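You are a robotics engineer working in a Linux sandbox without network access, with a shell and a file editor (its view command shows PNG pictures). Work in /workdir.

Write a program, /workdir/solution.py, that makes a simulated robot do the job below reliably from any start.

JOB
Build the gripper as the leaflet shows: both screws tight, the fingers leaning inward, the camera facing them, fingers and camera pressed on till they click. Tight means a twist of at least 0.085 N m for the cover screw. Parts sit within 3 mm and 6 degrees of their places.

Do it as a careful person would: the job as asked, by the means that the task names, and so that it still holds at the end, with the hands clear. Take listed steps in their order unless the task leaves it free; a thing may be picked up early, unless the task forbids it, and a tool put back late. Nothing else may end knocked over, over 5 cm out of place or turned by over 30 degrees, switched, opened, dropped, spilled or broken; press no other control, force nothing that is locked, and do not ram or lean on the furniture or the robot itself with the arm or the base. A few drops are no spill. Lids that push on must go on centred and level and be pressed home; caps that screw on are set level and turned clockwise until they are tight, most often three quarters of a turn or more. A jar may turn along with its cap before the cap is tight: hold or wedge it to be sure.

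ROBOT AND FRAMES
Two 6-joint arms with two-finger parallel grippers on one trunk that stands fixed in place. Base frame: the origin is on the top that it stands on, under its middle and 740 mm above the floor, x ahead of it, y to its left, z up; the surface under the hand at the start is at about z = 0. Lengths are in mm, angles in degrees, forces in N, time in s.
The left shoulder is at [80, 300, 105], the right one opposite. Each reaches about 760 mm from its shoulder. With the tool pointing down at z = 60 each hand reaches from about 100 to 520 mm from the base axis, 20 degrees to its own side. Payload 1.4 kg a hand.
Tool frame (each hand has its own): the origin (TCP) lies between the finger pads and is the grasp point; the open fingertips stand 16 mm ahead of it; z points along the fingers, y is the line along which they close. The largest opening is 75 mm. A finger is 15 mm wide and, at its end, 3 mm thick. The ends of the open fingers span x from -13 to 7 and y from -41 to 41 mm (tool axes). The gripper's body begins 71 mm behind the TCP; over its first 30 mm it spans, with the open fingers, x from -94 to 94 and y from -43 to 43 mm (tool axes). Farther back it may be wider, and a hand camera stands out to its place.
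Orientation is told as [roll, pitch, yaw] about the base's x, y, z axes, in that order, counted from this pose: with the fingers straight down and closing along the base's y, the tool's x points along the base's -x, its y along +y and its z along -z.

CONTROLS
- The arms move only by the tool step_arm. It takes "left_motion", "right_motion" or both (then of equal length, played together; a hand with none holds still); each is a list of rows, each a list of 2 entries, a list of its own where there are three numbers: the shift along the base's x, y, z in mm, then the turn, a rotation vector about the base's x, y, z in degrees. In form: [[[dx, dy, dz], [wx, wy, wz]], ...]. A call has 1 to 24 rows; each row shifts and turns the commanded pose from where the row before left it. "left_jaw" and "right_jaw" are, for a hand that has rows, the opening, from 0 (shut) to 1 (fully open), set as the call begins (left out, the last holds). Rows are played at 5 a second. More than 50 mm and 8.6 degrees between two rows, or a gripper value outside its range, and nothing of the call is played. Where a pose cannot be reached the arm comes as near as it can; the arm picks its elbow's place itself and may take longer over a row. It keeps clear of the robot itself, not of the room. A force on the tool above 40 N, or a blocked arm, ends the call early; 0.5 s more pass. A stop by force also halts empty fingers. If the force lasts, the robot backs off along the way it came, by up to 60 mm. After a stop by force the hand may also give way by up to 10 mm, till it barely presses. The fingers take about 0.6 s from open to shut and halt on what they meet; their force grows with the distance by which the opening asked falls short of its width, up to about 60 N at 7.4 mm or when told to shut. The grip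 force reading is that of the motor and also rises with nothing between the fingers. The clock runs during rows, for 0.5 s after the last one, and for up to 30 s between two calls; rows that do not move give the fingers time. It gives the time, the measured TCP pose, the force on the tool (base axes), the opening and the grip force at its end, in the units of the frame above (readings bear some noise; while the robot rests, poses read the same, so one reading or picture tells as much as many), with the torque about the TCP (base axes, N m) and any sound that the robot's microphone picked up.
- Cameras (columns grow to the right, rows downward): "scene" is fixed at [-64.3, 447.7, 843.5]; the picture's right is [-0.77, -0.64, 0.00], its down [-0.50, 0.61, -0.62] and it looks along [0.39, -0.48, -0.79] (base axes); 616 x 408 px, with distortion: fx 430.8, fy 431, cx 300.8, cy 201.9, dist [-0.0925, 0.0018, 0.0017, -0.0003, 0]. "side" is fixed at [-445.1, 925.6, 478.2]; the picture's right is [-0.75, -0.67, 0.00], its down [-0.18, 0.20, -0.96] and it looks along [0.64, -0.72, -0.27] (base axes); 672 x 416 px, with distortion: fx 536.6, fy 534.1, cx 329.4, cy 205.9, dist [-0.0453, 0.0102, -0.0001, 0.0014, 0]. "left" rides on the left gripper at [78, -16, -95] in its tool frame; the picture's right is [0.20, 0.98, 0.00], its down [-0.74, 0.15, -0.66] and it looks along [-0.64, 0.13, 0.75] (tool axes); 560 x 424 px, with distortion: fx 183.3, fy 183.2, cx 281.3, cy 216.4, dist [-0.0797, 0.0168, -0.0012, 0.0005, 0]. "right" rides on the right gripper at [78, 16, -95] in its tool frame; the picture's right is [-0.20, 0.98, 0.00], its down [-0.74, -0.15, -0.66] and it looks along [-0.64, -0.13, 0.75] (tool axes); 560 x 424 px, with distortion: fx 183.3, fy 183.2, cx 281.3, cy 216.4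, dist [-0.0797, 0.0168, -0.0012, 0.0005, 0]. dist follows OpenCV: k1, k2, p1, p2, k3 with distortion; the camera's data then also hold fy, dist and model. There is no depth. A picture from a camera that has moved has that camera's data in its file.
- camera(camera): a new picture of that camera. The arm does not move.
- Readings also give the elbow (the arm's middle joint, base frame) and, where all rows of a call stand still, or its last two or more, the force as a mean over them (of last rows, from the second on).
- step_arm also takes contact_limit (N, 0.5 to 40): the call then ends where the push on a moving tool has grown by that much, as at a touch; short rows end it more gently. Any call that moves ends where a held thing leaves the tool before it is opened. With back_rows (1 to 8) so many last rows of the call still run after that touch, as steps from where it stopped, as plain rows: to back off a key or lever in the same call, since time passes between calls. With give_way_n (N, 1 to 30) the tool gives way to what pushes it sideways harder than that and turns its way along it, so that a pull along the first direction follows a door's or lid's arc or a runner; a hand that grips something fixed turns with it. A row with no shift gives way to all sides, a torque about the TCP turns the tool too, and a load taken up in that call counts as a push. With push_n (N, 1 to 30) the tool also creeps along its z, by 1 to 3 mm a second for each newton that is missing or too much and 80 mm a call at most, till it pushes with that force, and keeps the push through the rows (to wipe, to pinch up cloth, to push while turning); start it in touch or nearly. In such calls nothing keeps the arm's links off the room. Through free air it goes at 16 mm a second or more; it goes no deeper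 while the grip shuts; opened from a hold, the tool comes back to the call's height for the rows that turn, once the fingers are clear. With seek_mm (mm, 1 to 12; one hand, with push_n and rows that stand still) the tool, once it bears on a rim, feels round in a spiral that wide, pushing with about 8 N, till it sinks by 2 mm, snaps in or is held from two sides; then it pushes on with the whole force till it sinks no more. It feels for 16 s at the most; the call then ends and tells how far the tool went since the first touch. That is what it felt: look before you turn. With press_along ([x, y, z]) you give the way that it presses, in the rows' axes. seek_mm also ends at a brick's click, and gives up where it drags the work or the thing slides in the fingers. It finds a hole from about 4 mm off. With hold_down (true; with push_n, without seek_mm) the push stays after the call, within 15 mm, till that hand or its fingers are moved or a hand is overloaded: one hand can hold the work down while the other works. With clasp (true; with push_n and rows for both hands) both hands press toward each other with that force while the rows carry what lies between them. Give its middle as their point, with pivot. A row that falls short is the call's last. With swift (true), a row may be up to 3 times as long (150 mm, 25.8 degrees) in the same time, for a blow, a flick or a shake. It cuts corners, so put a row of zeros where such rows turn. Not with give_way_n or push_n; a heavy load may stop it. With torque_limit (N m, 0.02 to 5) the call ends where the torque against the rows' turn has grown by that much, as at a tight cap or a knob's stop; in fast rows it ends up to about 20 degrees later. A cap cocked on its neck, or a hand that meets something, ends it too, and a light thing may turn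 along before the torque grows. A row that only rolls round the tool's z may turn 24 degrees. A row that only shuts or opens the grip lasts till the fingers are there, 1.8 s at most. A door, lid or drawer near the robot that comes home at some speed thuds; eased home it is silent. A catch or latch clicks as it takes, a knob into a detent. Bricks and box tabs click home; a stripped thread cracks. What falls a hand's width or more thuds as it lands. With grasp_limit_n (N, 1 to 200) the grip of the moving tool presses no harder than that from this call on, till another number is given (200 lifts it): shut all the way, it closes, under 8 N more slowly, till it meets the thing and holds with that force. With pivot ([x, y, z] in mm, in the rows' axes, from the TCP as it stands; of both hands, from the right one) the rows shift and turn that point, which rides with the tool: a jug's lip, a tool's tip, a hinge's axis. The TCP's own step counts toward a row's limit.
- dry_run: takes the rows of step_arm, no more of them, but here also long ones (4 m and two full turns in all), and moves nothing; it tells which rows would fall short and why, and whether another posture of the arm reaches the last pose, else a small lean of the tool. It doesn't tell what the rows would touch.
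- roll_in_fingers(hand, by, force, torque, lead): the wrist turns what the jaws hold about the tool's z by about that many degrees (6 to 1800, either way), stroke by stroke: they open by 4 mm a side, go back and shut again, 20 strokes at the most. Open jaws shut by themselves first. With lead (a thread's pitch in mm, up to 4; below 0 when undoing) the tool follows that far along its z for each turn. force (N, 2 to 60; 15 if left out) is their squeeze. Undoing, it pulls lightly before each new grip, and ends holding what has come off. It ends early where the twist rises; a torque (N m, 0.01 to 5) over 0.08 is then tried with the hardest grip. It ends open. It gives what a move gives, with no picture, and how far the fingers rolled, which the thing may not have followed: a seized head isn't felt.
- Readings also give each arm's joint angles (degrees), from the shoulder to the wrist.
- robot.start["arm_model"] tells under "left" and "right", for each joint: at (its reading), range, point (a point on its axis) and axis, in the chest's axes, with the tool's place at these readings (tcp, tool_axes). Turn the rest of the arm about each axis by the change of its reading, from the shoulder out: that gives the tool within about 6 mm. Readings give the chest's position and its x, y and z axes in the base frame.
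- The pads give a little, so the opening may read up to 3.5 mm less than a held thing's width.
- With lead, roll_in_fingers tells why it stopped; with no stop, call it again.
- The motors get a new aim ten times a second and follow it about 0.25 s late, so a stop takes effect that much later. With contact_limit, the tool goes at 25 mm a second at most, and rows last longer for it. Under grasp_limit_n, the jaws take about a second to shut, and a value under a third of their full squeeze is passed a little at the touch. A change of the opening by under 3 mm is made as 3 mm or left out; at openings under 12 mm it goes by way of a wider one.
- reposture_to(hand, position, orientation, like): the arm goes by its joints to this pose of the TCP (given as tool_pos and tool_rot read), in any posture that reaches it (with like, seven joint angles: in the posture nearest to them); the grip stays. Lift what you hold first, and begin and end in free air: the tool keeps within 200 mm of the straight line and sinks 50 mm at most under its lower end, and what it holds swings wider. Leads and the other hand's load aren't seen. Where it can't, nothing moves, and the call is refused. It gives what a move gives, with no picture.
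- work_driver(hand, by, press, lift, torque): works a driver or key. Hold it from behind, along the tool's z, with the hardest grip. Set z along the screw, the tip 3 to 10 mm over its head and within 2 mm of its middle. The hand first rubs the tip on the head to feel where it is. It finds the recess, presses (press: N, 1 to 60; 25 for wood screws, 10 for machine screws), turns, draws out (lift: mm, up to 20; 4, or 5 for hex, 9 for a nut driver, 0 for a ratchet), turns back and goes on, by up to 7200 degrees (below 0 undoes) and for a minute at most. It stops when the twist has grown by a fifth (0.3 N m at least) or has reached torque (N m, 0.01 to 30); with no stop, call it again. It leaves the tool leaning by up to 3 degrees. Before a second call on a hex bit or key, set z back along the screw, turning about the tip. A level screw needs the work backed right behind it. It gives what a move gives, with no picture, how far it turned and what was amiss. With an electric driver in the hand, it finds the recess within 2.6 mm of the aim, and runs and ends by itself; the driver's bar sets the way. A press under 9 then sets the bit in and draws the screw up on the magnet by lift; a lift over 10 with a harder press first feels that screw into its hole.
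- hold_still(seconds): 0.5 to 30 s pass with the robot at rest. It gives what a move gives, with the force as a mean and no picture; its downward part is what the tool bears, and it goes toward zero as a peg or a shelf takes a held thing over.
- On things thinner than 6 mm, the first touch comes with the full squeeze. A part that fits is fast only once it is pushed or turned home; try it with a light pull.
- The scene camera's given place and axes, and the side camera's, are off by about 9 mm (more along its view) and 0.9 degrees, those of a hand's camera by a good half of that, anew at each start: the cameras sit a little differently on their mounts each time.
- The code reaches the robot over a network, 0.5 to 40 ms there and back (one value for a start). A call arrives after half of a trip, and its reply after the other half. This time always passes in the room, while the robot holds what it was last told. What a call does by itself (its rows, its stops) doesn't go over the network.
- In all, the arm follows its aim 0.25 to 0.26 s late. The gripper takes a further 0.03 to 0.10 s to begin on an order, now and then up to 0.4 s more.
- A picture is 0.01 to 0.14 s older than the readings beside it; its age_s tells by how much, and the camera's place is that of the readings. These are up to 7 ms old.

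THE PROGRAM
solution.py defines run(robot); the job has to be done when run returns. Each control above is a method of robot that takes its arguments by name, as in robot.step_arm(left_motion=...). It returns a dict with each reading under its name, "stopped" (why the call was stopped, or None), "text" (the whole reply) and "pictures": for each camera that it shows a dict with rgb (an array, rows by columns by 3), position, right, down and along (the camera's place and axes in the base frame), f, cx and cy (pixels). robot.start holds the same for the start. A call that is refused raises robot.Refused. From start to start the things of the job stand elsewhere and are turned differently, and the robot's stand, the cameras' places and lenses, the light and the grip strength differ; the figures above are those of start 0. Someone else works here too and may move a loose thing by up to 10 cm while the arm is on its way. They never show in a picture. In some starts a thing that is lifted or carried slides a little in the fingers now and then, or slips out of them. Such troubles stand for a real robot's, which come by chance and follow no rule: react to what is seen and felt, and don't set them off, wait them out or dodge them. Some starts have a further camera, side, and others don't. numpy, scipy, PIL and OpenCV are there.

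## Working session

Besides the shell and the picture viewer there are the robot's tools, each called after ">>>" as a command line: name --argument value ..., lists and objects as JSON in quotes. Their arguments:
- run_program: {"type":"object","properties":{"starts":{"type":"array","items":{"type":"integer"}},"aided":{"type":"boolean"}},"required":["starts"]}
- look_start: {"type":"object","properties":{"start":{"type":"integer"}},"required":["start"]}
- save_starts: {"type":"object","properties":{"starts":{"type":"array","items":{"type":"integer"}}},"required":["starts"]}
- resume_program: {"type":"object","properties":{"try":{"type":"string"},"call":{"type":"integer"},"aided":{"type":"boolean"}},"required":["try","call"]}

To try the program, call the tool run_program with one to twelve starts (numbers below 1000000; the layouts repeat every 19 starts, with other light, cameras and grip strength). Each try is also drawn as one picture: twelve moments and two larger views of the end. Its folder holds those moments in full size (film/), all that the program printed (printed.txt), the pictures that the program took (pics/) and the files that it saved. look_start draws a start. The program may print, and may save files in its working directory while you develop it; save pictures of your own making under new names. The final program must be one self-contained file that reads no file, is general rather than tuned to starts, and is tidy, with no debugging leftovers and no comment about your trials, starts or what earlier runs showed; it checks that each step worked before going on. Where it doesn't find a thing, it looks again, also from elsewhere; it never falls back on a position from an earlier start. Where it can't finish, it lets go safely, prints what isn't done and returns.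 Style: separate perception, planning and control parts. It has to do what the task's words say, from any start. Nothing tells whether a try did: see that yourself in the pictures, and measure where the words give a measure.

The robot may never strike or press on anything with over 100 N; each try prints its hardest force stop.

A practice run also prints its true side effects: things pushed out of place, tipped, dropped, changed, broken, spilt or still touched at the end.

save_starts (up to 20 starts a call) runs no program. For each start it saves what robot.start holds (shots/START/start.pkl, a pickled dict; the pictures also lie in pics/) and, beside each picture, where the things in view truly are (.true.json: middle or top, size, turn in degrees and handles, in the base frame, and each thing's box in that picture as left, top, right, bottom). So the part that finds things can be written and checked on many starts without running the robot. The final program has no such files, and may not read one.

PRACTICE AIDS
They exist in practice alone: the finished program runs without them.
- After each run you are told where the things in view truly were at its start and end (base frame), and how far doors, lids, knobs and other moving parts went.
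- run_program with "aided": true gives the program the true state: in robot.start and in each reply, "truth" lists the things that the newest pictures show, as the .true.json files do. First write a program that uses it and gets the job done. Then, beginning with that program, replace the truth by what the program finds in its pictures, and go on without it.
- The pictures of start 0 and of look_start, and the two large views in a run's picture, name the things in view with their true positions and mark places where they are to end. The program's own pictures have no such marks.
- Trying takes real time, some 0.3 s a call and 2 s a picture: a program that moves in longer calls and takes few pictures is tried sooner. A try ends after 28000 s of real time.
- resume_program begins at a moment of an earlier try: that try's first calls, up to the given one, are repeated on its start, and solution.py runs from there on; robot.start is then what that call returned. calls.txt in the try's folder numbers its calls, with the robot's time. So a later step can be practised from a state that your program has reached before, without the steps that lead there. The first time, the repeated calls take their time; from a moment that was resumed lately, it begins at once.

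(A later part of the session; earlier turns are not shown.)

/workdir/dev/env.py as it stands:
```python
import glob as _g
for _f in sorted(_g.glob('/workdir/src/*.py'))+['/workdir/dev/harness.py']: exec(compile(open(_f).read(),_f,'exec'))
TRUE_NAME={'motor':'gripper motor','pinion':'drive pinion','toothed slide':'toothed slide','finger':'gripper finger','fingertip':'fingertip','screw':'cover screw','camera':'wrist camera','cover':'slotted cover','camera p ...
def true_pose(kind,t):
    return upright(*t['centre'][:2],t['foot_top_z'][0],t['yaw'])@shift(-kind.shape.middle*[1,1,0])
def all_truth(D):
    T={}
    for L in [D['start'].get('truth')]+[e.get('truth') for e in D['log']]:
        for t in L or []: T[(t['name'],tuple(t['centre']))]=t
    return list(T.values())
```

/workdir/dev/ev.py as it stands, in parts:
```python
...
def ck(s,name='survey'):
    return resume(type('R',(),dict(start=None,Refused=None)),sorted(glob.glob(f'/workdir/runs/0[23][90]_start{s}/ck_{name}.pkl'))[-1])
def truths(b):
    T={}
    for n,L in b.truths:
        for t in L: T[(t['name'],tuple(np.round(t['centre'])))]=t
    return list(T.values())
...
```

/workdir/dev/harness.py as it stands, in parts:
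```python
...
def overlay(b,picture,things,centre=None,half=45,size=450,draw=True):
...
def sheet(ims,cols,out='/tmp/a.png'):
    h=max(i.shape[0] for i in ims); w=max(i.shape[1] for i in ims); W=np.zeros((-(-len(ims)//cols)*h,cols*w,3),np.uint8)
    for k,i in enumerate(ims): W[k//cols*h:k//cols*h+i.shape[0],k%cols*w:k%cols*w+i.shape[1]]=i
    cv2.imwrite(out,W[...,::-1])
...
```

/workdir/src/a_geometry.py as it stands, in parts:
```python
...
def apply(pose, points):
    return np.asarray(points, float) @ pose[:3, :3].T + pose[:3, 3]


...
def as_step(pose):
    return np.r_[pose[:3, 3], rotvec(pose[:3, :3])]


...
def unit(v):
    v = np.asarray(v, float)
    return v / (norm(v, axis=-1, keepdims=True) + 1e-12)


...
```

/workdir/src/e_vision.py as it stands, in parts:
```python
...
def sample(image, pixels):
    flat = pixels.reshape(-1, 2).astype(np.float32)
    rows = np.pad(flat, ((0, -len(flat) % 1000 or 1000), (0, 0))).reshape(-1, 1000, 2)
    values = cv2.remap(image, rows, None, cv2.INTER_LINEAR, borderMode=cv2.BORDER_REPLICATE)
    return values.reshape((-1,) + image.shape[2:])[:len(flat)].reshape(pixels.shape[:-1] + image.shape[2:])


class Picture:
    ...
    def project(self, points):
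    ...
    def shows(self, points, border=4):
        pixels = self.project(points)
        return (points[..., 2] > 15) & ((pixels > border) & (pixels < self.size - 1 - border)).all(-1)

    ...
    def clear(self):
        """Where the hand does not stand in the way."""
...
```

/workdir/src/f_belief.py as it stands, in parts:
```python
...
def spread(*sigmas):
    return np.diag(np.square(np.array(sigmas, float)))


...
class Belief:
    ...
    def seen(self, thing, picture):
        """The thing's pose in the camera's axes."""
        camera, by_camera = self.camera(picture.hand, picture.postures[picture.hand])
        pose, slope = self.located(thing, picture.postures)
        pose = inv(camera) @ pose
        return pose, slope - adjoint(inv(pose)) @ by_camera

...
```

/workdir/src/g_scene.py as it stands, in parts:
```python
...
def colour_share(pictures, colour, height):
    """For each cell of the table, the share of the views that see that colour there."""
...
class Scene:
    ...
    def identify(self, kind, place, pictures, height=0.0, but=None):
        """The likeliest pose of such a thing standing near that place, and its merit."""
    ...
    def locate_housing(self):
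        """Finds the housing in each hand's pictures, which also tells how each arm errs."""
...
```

```bash
cat /tmp/ev.txt; cat /workdir/runs/031_start1/printed.txt | head -50
```

```text
start 0 True [330.08  19.78] -90.1
      tool holder    [-0.1 -0.5 -0. ] -0.5 | [(0.36, [256.0, 246.0]), (0.74, [391.0, -201.0]), (0.14, [341.0, -616.0]), (0.11, [83.0, -256.0]), (0.15, [172.0, -618.0])] true 
      pinion         [ 0.4 -0.2 -0. ] -0.6 | [(0.29, [140.0, 89.0])] true 
  BAD screw          [-0.6 -1.1 -0. ] 0.0 | [(0.44, [326.0, -349.0])] true [[368.0, -25.0], [327.0, -348.0]]
  t 21.6
start 1 False [380.65  20.52] -90.0
  BAD tool holder    [ 2.8  6.  -0. ] 0.1 | [(0.23, [276.0, 299.0]), (0.72, [510.0, -203.0]), (0.11, [416.0, -619.0]), (0.12, [87.0, -261.0])] true [[502.0, -214.0]]
  BAD camera         [3.4 3.5 0. ] 180.0 | [(0.48, [299.0, -247.0]), (0.22, [225.0, 134.0])] true [[293.0, -249.0]]
      pinion         [0.7 4.5 0. ] 0.8 | [(0.2, [475.0, -38.0])] true 
  BAD screw          | [] true [[508.0, -104.0], [488.0, 25.0]]
  t 20.6
start 2 True [330.22 -80.66] -90.0
  BAD tool holder    [ -6.3 -33.6  -0. ] -0.6 | [(0.28, [342.0, 202.0]), (0.28, [448.0, -320.0]), (0.13, [76.0, -276.0]), (0.12, [68.0, 275.0]), (0.12, [66.0, 366.0])] true [[454.0, -285.0]]
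      camera         [ 1.5 -0.2  0. ] -0.2 | [(0.63, [489.0, -79.0]), (0.27, [222.0, 39.0])] true 
  BAD motor          [ 0.8 -0.6  0. ] 179.9 | [(0.61, [221.0, 37.0]), (0.26, [-108.0, -101.0])] true [[220.0, 38.0]]
      finger         [ 0.1 -1.2 -0. ] -0.1 [ 0.4 -2.  -0. ] -0.6 | [(0.49, [261.0, -376.0]), (0.51, [364.0, -211.0]), (0.16, [-109.0, -216.0]), (0.21, [-110.0, -112.0])] true 
  t 20.8
start 3 True [379.82  70.06] -89.8
      tool holder    [ 1.7 -0.2 -0. ] -0.0 | [(0.77, [483.0, -219.0]), (0.75, [482.0, -220.0]), (0.32, [461.0, 189.0])] true 
      pinion         [-1.1  0.2 -0. ] 0.5 | [(0.29, [289.0, 217.0])] true 
  t 21.1
start 4 False [379.04  19.08] -90.4
      tool holder    [ 3.3  0.8 -0. ] 0.1 | [(0.31, [428.0, 251.0]), (0.72, [409.0, -189.0]), (0.21, [601.0, 394.0])] true 
  BAD camera         [ 2.3 -5.   0. ] -0.3 | [(0.34, [188.0, -277.0]), (0.19, [496.0, -58.0])] true [[185.0, -261.0]]
      pinion         [-0.5 -1.7 -0. ] -0.5 | [(0.22, [264.0, 84.0])] true 
  BAD motor          [ 0.9 -0.5  0. ] 179.9 | [(0.63, [500.0, -57.0])] true [[497.0, -56.0]]
  t 21.1
start 5 False [379.78 120.37] -89.8
      pinion         [0.4 2.4 0. ] 0.7 | [(0.26, [517.0, 227.0])] true 
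  t 20.4
start 6 True [230.36  70.58] -90.0
      fingertip      [ 1.5  0.1 -0. ] 0.6 [ 0.7  0.4 -0. ] 1.6 | [(0.59, [234.0, -140.0]), (0.66, [180.0, -257.0]), (0.3, [630.0, -221.0]), (0.29, [555.0, -134.0])] true 
      pinion         [0.  1.6 0. ] 0.5 | [(0.28, [323.0, 361.0])] true 
  BAD screw          [ 0.7  0.1 -0. ] -0.0 | [(0.37, [157.0, 43.0])] true [[156.0, 43.0], [207.0, -9.0]]
  t 19.6
start 7 True [380.49  19.64] -89.9
      tool holder    [ 1.   0.5 -0. ] 0.1 | [(0.29, [447.0, 197.0]), (0.13, [395.0, -617.0]), (0.11, [163.0, -619.0]), (0.12, [84.0, -257.0]), (0.57, [504.0, -149.0])] true 
  BAD pinion         | [(0.2, [452.0, 332.0])] true [[452.0, 331.0]]
  BAD screw          [ 1.4 -0.2 -0. ] -0.0 | [(0.39, [473.0, -19.0])] true [[444.0, -74.0], [472.0, -18.0]]
  t 22.0
start 8 True [378.56 121.39] -89.9
      tool holder    [-0.1  1.5 -0. ] -0.1 | [(0.68, [482.0, -72.0]), (0.29, [492.0, 290.0]), (0.13, [76.0, -275.0]), (0.11, [63.0, 271.0])] true 
      camera         [-0.9  0.4  0. ] -0.2 | [(0.64, [171.0, -237.0]), (0.2, [288.0, -29.0]), (0.11, [683.0, -100.0])] true 
      pinion         [-1.2  3.   0. ] 0.4 | [(0.25, [432.0, 460.0])] true 
  BAD motor          [0.1 0.7 0. ] -179.4 | [(0.69, [288.0, -32.0]), (0.13, [359.0, -8.0])] true [[288.0, -33.0]]
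  BAD screw          [-0.9  1.8 -0. ] -0.0 | [(0.5, [464.0, 128.0])] true [[465.0, 126.0], [428.0, -15.0]]
  t 20.6
start 9 False [378.95  18.79] -90.2
      tool holder    [ 4.   0.9 -0. ] -0.4 | [(0.73, [464.0, -210.0]), (0.11, [406.0, -623.0]), (0.25, [602.0, 362.0]), (0.14, [81.0, -254.0])] true 
  BAD cover          | [(0.14, [566.0, 369.0])] true [[505.0, 27.0]]
      camera         [-0.8 -1.3 -0. ] 0.2 | [(0.56, [264.0, 100.0]), (0.19, [213.0, -100.0]), (0.13, [674.0, -158.0])] true 
  BAD fingertip      [5.7 2.3 0. ] -0.6 [5.5 2.  0. ] -0.6 | [(0.76, [357.0, -95.0]), (0.68, [389.0, -265.0])] true [[349.0, -97.0], [383.0, -270.0]]
      pinion         [-0.5 -1.8 -0. ] -0.5 | [(0.25, [418.0, 153.0])] true 
  BAD screw          [2.1 0.4 0. ] -0.0 | [(0.31, [547.0, 144.0])] true [[546.0, 144.0], [531.0, -107.0]]
  t 20.5
start 10 True [329.52 -29.45] -89.8
      tool holder    [-0.  -0.2 -0. ] 0.2 | [(0.73, [434.0, -314.0]), (0.77, [435.0, -314.0]), (0.29, [395.0, 181.0]), (0.12, [80.0, -265.0])] true 
      finger         [-0.1  1.4 -0. ] 0.8 [ 0.6  0.5 -0. ] 0.3 | [(0.49, [260.0, -296.0]), (0.6, [452.0, 22.0]), (0.23, [-111.0, -208.0])] true 
  t 20.3
start 11 True [380.36 120.69] -89.9
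      fingertip      [ 0.7 -0.  -0. ] 0.2 [0.6 0.7 0. ] 0.8 | [(0.65, [253.0, 36.0]), (0.63, [307.0, 45.0]), (0.38, [703.0, -93.0])] true 
  BAD pinion         | [(0.18, [472.0, 85.0])] true [[472.0, 84.0]]
  t 21.8
start 12 True [379.33 120.56] -90.0
      tool holder    [-0.6 -0.3  0. ] -0.5 | [(0.36, [255.0, 196.0]), (0.71, [512.0, -33.0]), (0.15, [82.0, 212.0])] true 
      camera         [-0.4  0.9  0. ] 0.2 | [(0.58, [393.0, -128.0]), (0.21, [375.0, -8.0])] true 
      pinion         [-1.1  1.4 -0. ] -0.4 | [(0.24, [363.0, 331.0])] true 
  BAD motor          [-0.3  1.   0. ] -180.0 | [(0.66, [378.0, -9.0])] true [[378.0, -10.0]]
  BAD screw          | [] true [[235.0, -22.0], [253.0, -67.0]]
  t 20.5
start 13 True [379.38  70.52] -89.9
      tool holder    [-0.1 -0.1  0. ] -0.3 | [(0.34, [248.0, 367.0]), (0.61, [409.0, -113.0]), (0.11, [79.0, -277.0]), (0.11, [63.0, 270.0])] true 
      fingertip      [-0.3 -0.3  0. ] 0.2 [-0.5  0.7  0. ] -0.2 | [(0.65, [291.0, 129.0]), (0.69, [234.0, -237.0]), (0.31, [676.0, -160.0]), (0.33, [693.0, -133.0])] true 
  BAD motor          [-0.6  0.6 -0. ] -179.9 | [(0.62, [478.0, 377.0])] true [[478.0, 376.0]]
  BAD screw          [-0.1 -0.6  0. ] -0.0 | [(0.44, [319.0, -33.0])] true [[535.0, -196.0], [319.0, -32.0]]
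  t 20.0
start 14 False [379.05  19.17] -90.5
      tool holder    [ 2.5  3.8 -0. ] 0.1 | [(0.3, [390.0, 199.0]), (0.28, [602.0, 362.0]), (0.57, [519.0, -149.0]), (0.13, [146.0, -613.0]), (0.11, [70.0, 327.0])] true 
  BAD camera         [ 5. -1.  0.] -0.0 | [(0.21, [278.0, -307.0])] true [[267.0, -296.0]]
  BAD fingertip      [1.3 0.2 0. ] 0.8 [ 4.8 -1.4  0. ] 0.2 | [(0.63, [321.0, -377.0]), (0.63, [265.0, -6.0]), (0.12, [543.0, 578.0])] true [[316.0, -375.0], [264.0, -8.0]]
  BAD pinion         | [(0.18, [287.0, 100.0])] true [[286.0, 100.0]]
  BAD screw          [ 1.4 -0.2 -0. ] -0.0 | [(0.33, [310.0, 191.0])] true [[310.0, 191.0], [246.0, -225.0]]
  t 20.2
start 15 True [379.67  70.19] -89.9
      tool holder    [-0.1 -0.1 -0. ] 0.1 | [(0.31, [357.0, 318.0]), (0.74, [482.0, -215.0]), (0.15, [73.0, -281.0])] true 
      camera         [ 0.2  0.5 -0. ] -0.1 | [(0.6, [363.0, -149.0]), (0.2, [505.0, -65.0])] true 
      pinion         [0.6 0.3 0. ] 0.1 | [(0.2, [274.0, -34.0])] true 
  BAD screw          | [] true [[447.0, 148.0], [551.0, -198.0]]
  t 20.4
start 16 False [378.68 -31.11] -90.2
  BAD cover          | [] true [[490.0, 97.0]]
  BAD camera         [ 2.6  4.6 -0. ] 0.8 | [(0.53, [509.0, -82.0])] true [[504.0, -90.0]]
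  BAD motor          [ 2.6 -0.4  0. ] -179.8 | [(0.53, [266.0, -123.0])] true [[262.0, -124.0]]
  BAD screw          [2.7 0.2 0. ] 0.0 | [(0.21, [242.0, -230.0])] true [[239.0, -230.0], [254.0, -204.0]]
  t 20.4
start 17 True [379.64 121.13] -89.9
      camera         [-0.1  0.7 -0. ] -0.5 | [(0.51, [318.0, 20.0]), (0.23, [281.0, 113.0])] true 
  BAD pinion         | [(0.16, [510.0, 214.0])] true [[510.0, 212.0]]
  BAD motor          [-0.3  0.4 -0. ] -179.4 | [(0.44, [282.0, 116.0])] true [[282.0, 116.0]]
  t 20.4
Traceback (most recent call last):
  File "/workdir/dev/ev.py", line 13, in <module>
    ok=S.locate_housing(); print('start',s,ok,S.housing.pose[:2,3],round(yaw_of(S.housing.pose),1))
                                              ^^^^^^^^^
  File "/workdir/src/g_scene.py", line 51, in housing
    return self.all(HOUSING)[0]
           ~~~~~~~~~~~~~~~~~^^^
IndexError: list index out of range
== survey: call 48, t=86.7
== stock: call 48, t=86.7
motor 0.71 left Grip(yaw=0, width=24.2, low=16, bite=11, flat=True, lip=0.0) 0.97 0 False
over (0.91,0.74) False T[-1.5 -0.6 0.0 y-180 t0/0]
lifted [-0.88 -0.00 0.65 -0.01 -0.10 0.03] (0.70) 23.00 T[-0.8 -0.1 -1.0 y-180 t0/0]
arrived (0.93,0.71) [0.78 -0.61 36.83] 23.00 T[0.2 -0.6 -1.1 y-180 t1/1]
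tried (0.92,0.70) [0.00 0.00] [-0.50 -0.24 21.57] [0.62 -1.05 -0.67]
pushed 0 [-0.72 -0.09 13.87] [0.74 -0.96 0.09] ()
relaxed [-0.66 0.07 14.01] [0.50 -0.30 -0.10]
left (0.94,0.88) [-0.12 -0.02 -0.05 0.08 -0.09 -0.24] T[-0.2 -0.7 -0.3 y-179 t0/0]
== motor: call 75, t=141.0
pinion 0.83 right Grip(yaw=285, width=27.4, low=1.6, bite=7.4, flat=False, lip=0) 0.97 2 False
over (0.93,0.85) False T[-0.8 -0.2 0.5 y0 t0/0]
lifted [0.11 -0.54 -1.28 -0.24 -0.06 -0.03] (0.77) 25.80 T[-1.6 0.7 0.3 y0 t0/0]
arrived (0.95,0.87,0.79) [1.20 1.82 21.47] 25.80 T[-0.6 -0.8 -0.1 y0 t1/0]
tried (0.96,None,0.75) [0.00 0.00] [-0.38 -1.14 1.41] [0.87 1.21 0.15]
pushed 8.00 [-0.30 -0.67 -1.68] [0.22 0.14 6.16] ()
relaxed [-0.25 -1.50 1.20] [-1.90 -0.10 -0.70]
left (0.95,0.79) [-0.22 0.06 -0.24 -0.06 -0.06 -0.02] T[-0.4 -0.2 0.6 y0 t0/0]
== pinion: call 107, t=181.4
first slide 0.90 left Grip(yaw=90, width=10, low=13, bite=13, flat=True, lip=0.0) 0.90 0 False
over (0.88,0.94) False T[-1.0 -0.2 -0.0 y0 t0/0]
lifted [-0.07 -0.26 0.20 -0.29 0.09 -0.07] (0.90) 8.80 T[-1.0 0.3 -1.2 y0 t0/0]
arrived (0.92,0.81) [0.39 -1.28 20.17] 8.80 T[0.2 0.0 -0.4 y-1 t1/1]
tried (0.91,0.81) [0.00 0.00] [-0.40 0.77 2.79] [0.52 -1.21 0.35]
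pushed 8.00 [-0.71 0.28 -1.15] [1.32 -2.44 9.09] ()
relaxed [0.30 0.30 0.08] [-0.50 0.60 -0.30]
left (0.94,0.75) [-0.26 0.04 0.49 -0.02 -0.00 -0.07] T[0.1 0.3 -0.6 y0 t0/0]
== firstslide: call 132, t=215.9
second slide 0.97 left Grip(yaw=180, width=12, low=13, bite=13, flat=True, lip=0.0) 0.97 0 False
over (None,0.86) False T[-0.7 0.2 0.0 y0 t0/0]
lifted [-0.69 -0.10 0.42 -0.00 0.02 0.03] (0.92) 10.80 T[-0.5 0.9 0.2 y1 t0/0]
arrived (0.90,0.84) [2.52 0.13 24.20] 10.80 T[-0.3 0.1 -0.2 y1 t0/0]
tried (0.92,0.87) [0.00 0.00] [-0.72 -0.19 4.38] [0.56 -0.25 0.15]
pushed 8.00 [-1.33 0.61 -0.62] [-0.29 -0.22 8.19] ()
relaxed [-1.73 0.36 0.24] [-0.50 -0.60 0.70]
left (0.92,0.85) [-0.24 -0.04 0.92 -0.01 -0.00 -0.07] T[-0.3 -1.1 -1.0 y0 t0/0]
== secondslide: call 164, t=252.0
cover 0.90 left Grip(yaw=15, width=21.9, low=6, bite=9, flat=False, lip=0) 0.90 0 False
over (0.87,0.73) False T[-3.2 -1.4 0.0 y1 t0/0]
lifted [-0.30 0.06 -0.28 0.02 -0.09 -0.14] (0.87) 20.60 T[-2.7 -1.5 -0.8 y1 t0/0]
arrived (0.92,0.88) [-5.06 -0.87 29.88] 20.60 T[-0.8 0.5 0.6 y1 t1/1]
tried (0.92,0.85) [0.00 0.00] [-2.88 0.70 7.76] [1.86 -1.37 -0.49]
tried (0.93,0.84) [0.00 0.00] [-0.17 1.03 3.11] [1.02 -0.88 4.93]
tried (0.96,0.85) [-0.00 0.00] [0.61 0.54 -0.44] [0.37 0.12 2.25]
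pushed 8.00 [-0.38 0.56 -1.25] [1.27 -0.94 7.73] ()
relaxed [-0.08 0.92 -0.37] [0.80 -0.10 -0.90]
left (0.95,0.90) [0.20 -0.07 0.26 0.17 -0.09 -0.14] T[-0.4 -0.3 0.2 y0 t0/0]
== cover: call 199, t=296.0
first screw 0.90 left Grip(yaw=300, width=9.9, low=12.8, bite=5, flat=False, lip=0) 0.90 2 False
```

```bash
cd /workdir/dev; cat > t7.py <<'EOF'
from ev import *
for s in sys.argv[1:]:
    b=ck(s); S=b.scene
    for hand in HANDS:
        pictures=[p for p in S.pictures if p.hand==hand]
        seeds=S.seeds(HOUSING,pictures,colour_share(pictures,WOOD,0))[:6]
        print(s,hand,[(sd_.tolist(),)+tuple((round(float(m),2),None if p is None else as_step(p)[[0,1,5]].round().tolist()) for m,p in [S.identify(HOUSING,sd_,pictures)]) for sd_ in seeds])
EOF
python t7.py 1 4 5 9 14 16 18
```

```text
1 left [([384.0, 28.0], (0.71, [377.0, 33.0, -88.0])), ([267.0, 298.0], (0.04, [246.0, 281.0, 11.0])), ([501.0, -215.0], (0.04, [467.0, -215.0, -82.0])), ([-150.0, 568.0], (0.01, [-113.0, 578.0, 38.0])), ([588.0, 214.0], (0.04, [564.0, 201.0, -92.0])), ([555.0, 619.0], (0.03, [530.0, 630.0, 177.0]))]
1 right [([393.0, 40.0], (0.65, [380.0, 33.0, -88.0])), ([522.0, -224.0], (0.02, [525.0, -220.0, -57.0])), ([273.0, 334.0], (0.11, [260.0, 312.0, 15.0])), ([402.0, -620.0], (0.02, [379.0, -591.0, 179.0])), ([717.0, -437.0], (0.03, [694.0, -464.0, -119.0])), ([642.0, -74.0], (0.04, [629.0, -61.0, -175.0]))]
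4 left [([396.0, 28.0], (0.62, [385.0, 24.0, -87.0])), ([423.0, -215.0], (0.07, [388.0, -178.0, -98.0])), ([399.0, 271.0], (0.04, [381.0, 308.0, -89.0])), ([636.0, 190.0], (0.03, [618.0, 192.0, 7.0])), ([588.0, 412.0], (0.09, [586.0, 395.0, -87.0])), ([717.0, -164.0], (0.02, [686.0, -199.0, -35.0]))]
4 right [([390.0, 52.0], (0.31, [378.0, 46.0, -86.0])), ([414.0, -197.0], (0.02, [435.0, -181.0, 60.0])), ([396.0, 313.0], (0.07, [388.0, 291.0, -18.0])), ([663.0, -104.0], (0.04, [649.0, -107.0, 7.0])), ([444.0, -620.0], (0.01, [476.0, -613.0, 179.0])), ([717.0, -410.0], (0.02, [727.0, -414.0, -128.0]))]
5 left [([396.0, 112.0], (0.64, [383.0, 108.0, -90.0])), ([465.0, -158.0], (0.04, [449.0, -184.0, -90.0])), ([468.0, 445.0], (0.07, [457.0, 453.0, -91.0])), ([672.0, 271.0], (0.03, [647.0, 281.0, 0.0])), ([612.0, 505.0], (0.06, [601.0, 473.0, -90.0])), ([675.0, -101.0], (0.03, [679.0, -67.0, 179.0]))]
5 right [([399.0, 154.0], (0.12, [393.0, 150.0, -95.0])), ([453.0, -89.0], (0.04, [429.0, -59.0, -89.0])), ([717.0, -314.0], (0.0, None)), ([666.0, -14.0], (0.05, [638.0, -36.0, 1.0])), ([483.0, 523.0], (0.0, None)), ([363.0, -536.0], (0.0, [391.0, -498.0, 172.0]))]
9 left [([393.0, 13.0], (0.64, [383.0, 14.0, -91.0])), ([471.0, -272.0], (0.02, [463.0, -267.0, 118.0])), ([606.0, 391.0], (0.08, [601.0, 373.0, -91.0])), ([645.0, 169.0], (0.02, [610.0, 153.0, -107.0])), ([717.0, -230.0], (0.01, [696.0, -247.0, -149.0])), ([594.0, 619.0], (0.02, [607.0, 592.0, -96.0]))]
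9 right [([402.0, 43.0], (0.15, [385.0, 43.0, -86.0])), ([477.0, -227.0], (0.04, [486.0, -199.0, 88.0])), ([414.0, -620.0], (0.01, [442.0, -599.0, 174.0])), ([717.0, 259.0], (0.0, None)), ([681.0, -128.0], (0.07, [651.0, -109.0, -90.0])), ([126.0, -620.0], (0.01, [107.0, -604.0, -7.0]))]
14 left [([402.0, 19.0], (0.62, [392.0, 21.0, -85.0])), ([366.0, 217.0], (0.03, [358.0, 215.0, 151.0])), ([588.0, 421.0], (0.06, [588.0, 401.0, 96.0])), ([645.0, 193.0], (0.05, [627.0, 228.0, -173.0])), ([573.0, -164.0], (0.04, [561.0, -136.0, 143.0])), ([12.0, -23.0], (0.09, [10.0, -14.0, -166.0]))]
14 right [([408.0, 40.0], (0.29, [384.0, 38.0, -93.0])), ([414.0, -620.0], (0.02, [404.0, -595.0, 173.0])), ([402.0, 259.0], (0.07, [383.0, 235.0, -36.0])), ([552.0, -164.0], (0.04, [516.0, -191.0, -74.0])), ([717.0, 235.0], (0.0, None)), ([717.0, -479.0], (0.02, [716.0, -471.0, -120.0]))]
16 left [([387.0, -53.0], (0.41, [377.0, -52.0, -94.0])), ([477.0, -332.0], (0.04, [480.0, -309.0, -168.0])), ([612.0, 322.0], (0.05, [594.0, 306.0, -107.0])), ([660.0, 67.0], (0.04, [649.0, 75.0, 165.0])), ([360.0, 619.0], (0.01, [362.0, 607.0, -23.0])), ([492.0, 91.0], (0.05, [523.0, 103.0, 82.0]))]
16 right [([390.0, -17.0], (0.24, [384.0, -16.0, -87.0])), ([477.0, -239.0], (0.07, [477.0, -213.0, -77.0])), ([717.0, -500.0], (0.03, [723.0, -497.0, -146.0])), ([660.0, -197.0], (0.05, [633.0, -192.0, -84.0])), ([651.0, 175.0], (0.02, [621.0, 151.0, -165.0])), ([21.0, -11.0], (0.04, [12.0, -32.0, 16.0]))]
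18 left [([333.0, -98.0], (0.29, [323.0, -92.0, -93.0])), ([336.0, 202.0], (0.03, [332.0, 189.0, -44.0])), ([372.0, -434.0], (0.06, [347.0, -420.0, 93.0])), ([114.0, 619.0], (0.0, None)), ([-150.0, -194.0], (0.02, [-107.0, -166.0, 93.0])), ([255.0, 619.0], (0.01, [250.0, 602.0, 90.0]))]
18 right [([339.0, -80.0], (0.67, [333.0, -78.0, -92.0])), ([375.0, -401.0], (0.02, [373.0, -404.0, -67.0])), ([339.0, 208.0], (0.06, [335.0, 191.0, -43.0])), ([-150.0, -185.0], (0.03, [-110.0, -197.0, 88.0])), ([-150.0, -536.0], (0.01, [-113.0, -548.0, 90.0])), ([549.0, -200.0], (0.04, [530.0, -190.0, 179.0]))]
```

```bash
cd /workdir/dev; cat > t8.py <<'EOF'
from ev import *
ims=[]
for s in sys.argv[1:]:
    b=ck(s); S=b.scene; TR=truths(b)
    try: S.locate_housing()
    except Exception as e: print(e)
    P=[true_pose(MOTOR,t) for t in TR if t['name']=='gripper motor'][0]
    th=S.belief.add(MOTOR,P,spread(1,1,1,1,1,1))
    for side in (-1,1):
        L=[]
        for p in S.pictures:
            c=apply(P,[0,12*side,14]); seen=apply(p.view,c)
            if p.shows(seen,10) and sample(p.clear(),p.project(seen[None]))[0]>.5:
                eye=inv(p.view)[:3,3]; L.append((unit(eye-c)@P[:3,1]*side/norm(eye-c)**2,p))
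        for m,p in sorted(L,key=lambda x:-x[0])[:2]:
            im=overlay(b,p,[th],half=35,size=200,draw=False); cv2.putText(im,f'{s} {side}',(3,15),0,.5,(255,0,0)); ims.append(im)
sheet(ims,8)
EOF
python t8.py 0 1 2 4 8 12 13 17 3 5
```

```text
(no output)
```

View /tmp/a.png

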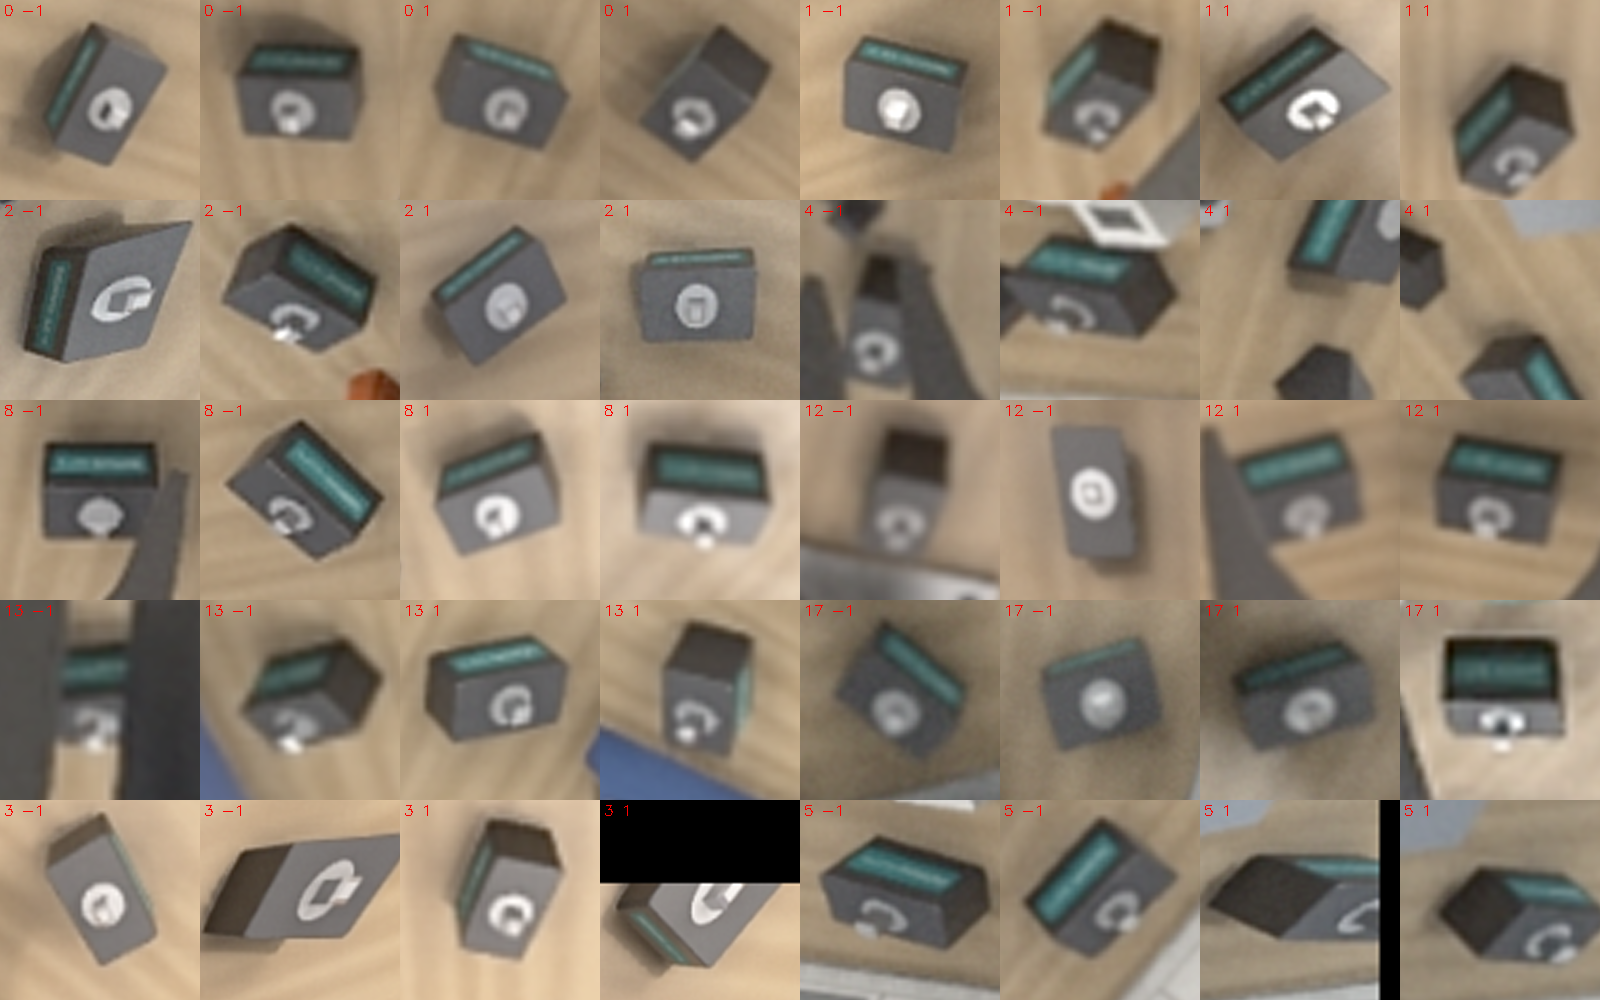

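```bash
cd /workdir; cat dev/leaf.py; ls -la /tmp/*.png dev/*.png 2>/dev/null | head -30; ls runs | head -30
```

```text
from mont import *
D=pickle.load(open('/workdir/runs/006_start0/log.pkl','rb'))
n=np.array([-.866,0,.5]); u=np.array([.5,0,.866]); c=np.array([599,20,133.])
ims={}
for e in D['log']:
    if e['tag'].startswith('leaf'):
        i,j=int(e['tag'][4]),int(e['tag'][5]); P=c+u*(1-i)*88-u*15+[0,(1.5-j)*100,0]
        ims[(i,j)]=upright(e['pic'],P,62,440,gain=1.2)
montage([ims[k] for k in sorted(ims)],4)
-rw-r--r-- 1 agent agent 1546395 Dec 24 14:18 /tmp/a.png
-rw-r--r-- 1 agent agent 1131771 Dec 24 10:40 /tmp/b.png
-rw-r--r-- 1 agent agent  998647 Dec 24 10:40 /tmp/c.png
-rw-r--r-- 1 agent agent 2227131 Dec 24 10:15 /tmp/m0.png
-rw-r--r-- 1 agent agent 2124793 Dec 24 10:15 /tmp/m1.png
-rw-r--r-- 1 agent agent 2253099 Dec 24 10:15 /tmp/m2.png
002_start0
003_start5
004_start0
005_start5
006_start0
007_start0
007_start1
007_start2
007_start3
008_start0
009_start0
010_start0
011_start0
012_start0
013_start0
014_start0
015_start0
016_start0
017_start0
018_start0
019_start0
020_start0
021_start0
022_start0
023_start0
024_start0
025_start0
026_start0
027_start0
028_start0
```

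```bash
cd /workdir/dev; python leaf.py; ls -la /tmp/a.png; tail -5 mont.py
```

```text
-rw-r--r-- 1 agent agent 1944414 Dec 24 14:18 /tmp/a.png
            c=[t['centre'] for t in D['start']['truth'] if t['name']==e['tag']]
            P=min(c,key=lambda p:np.linalg.norm(p-T[:3,3]))
        im=upright(e['pic'],P,half,size,gain=gain).copy()
        cv2.putText(im,f"{i} d{np.linalg.norm(P-T[:3,3]):.0f}",(3,14),0,.5,(255,255,0),1); ims.append(im)
    montage(ims,cols)
```

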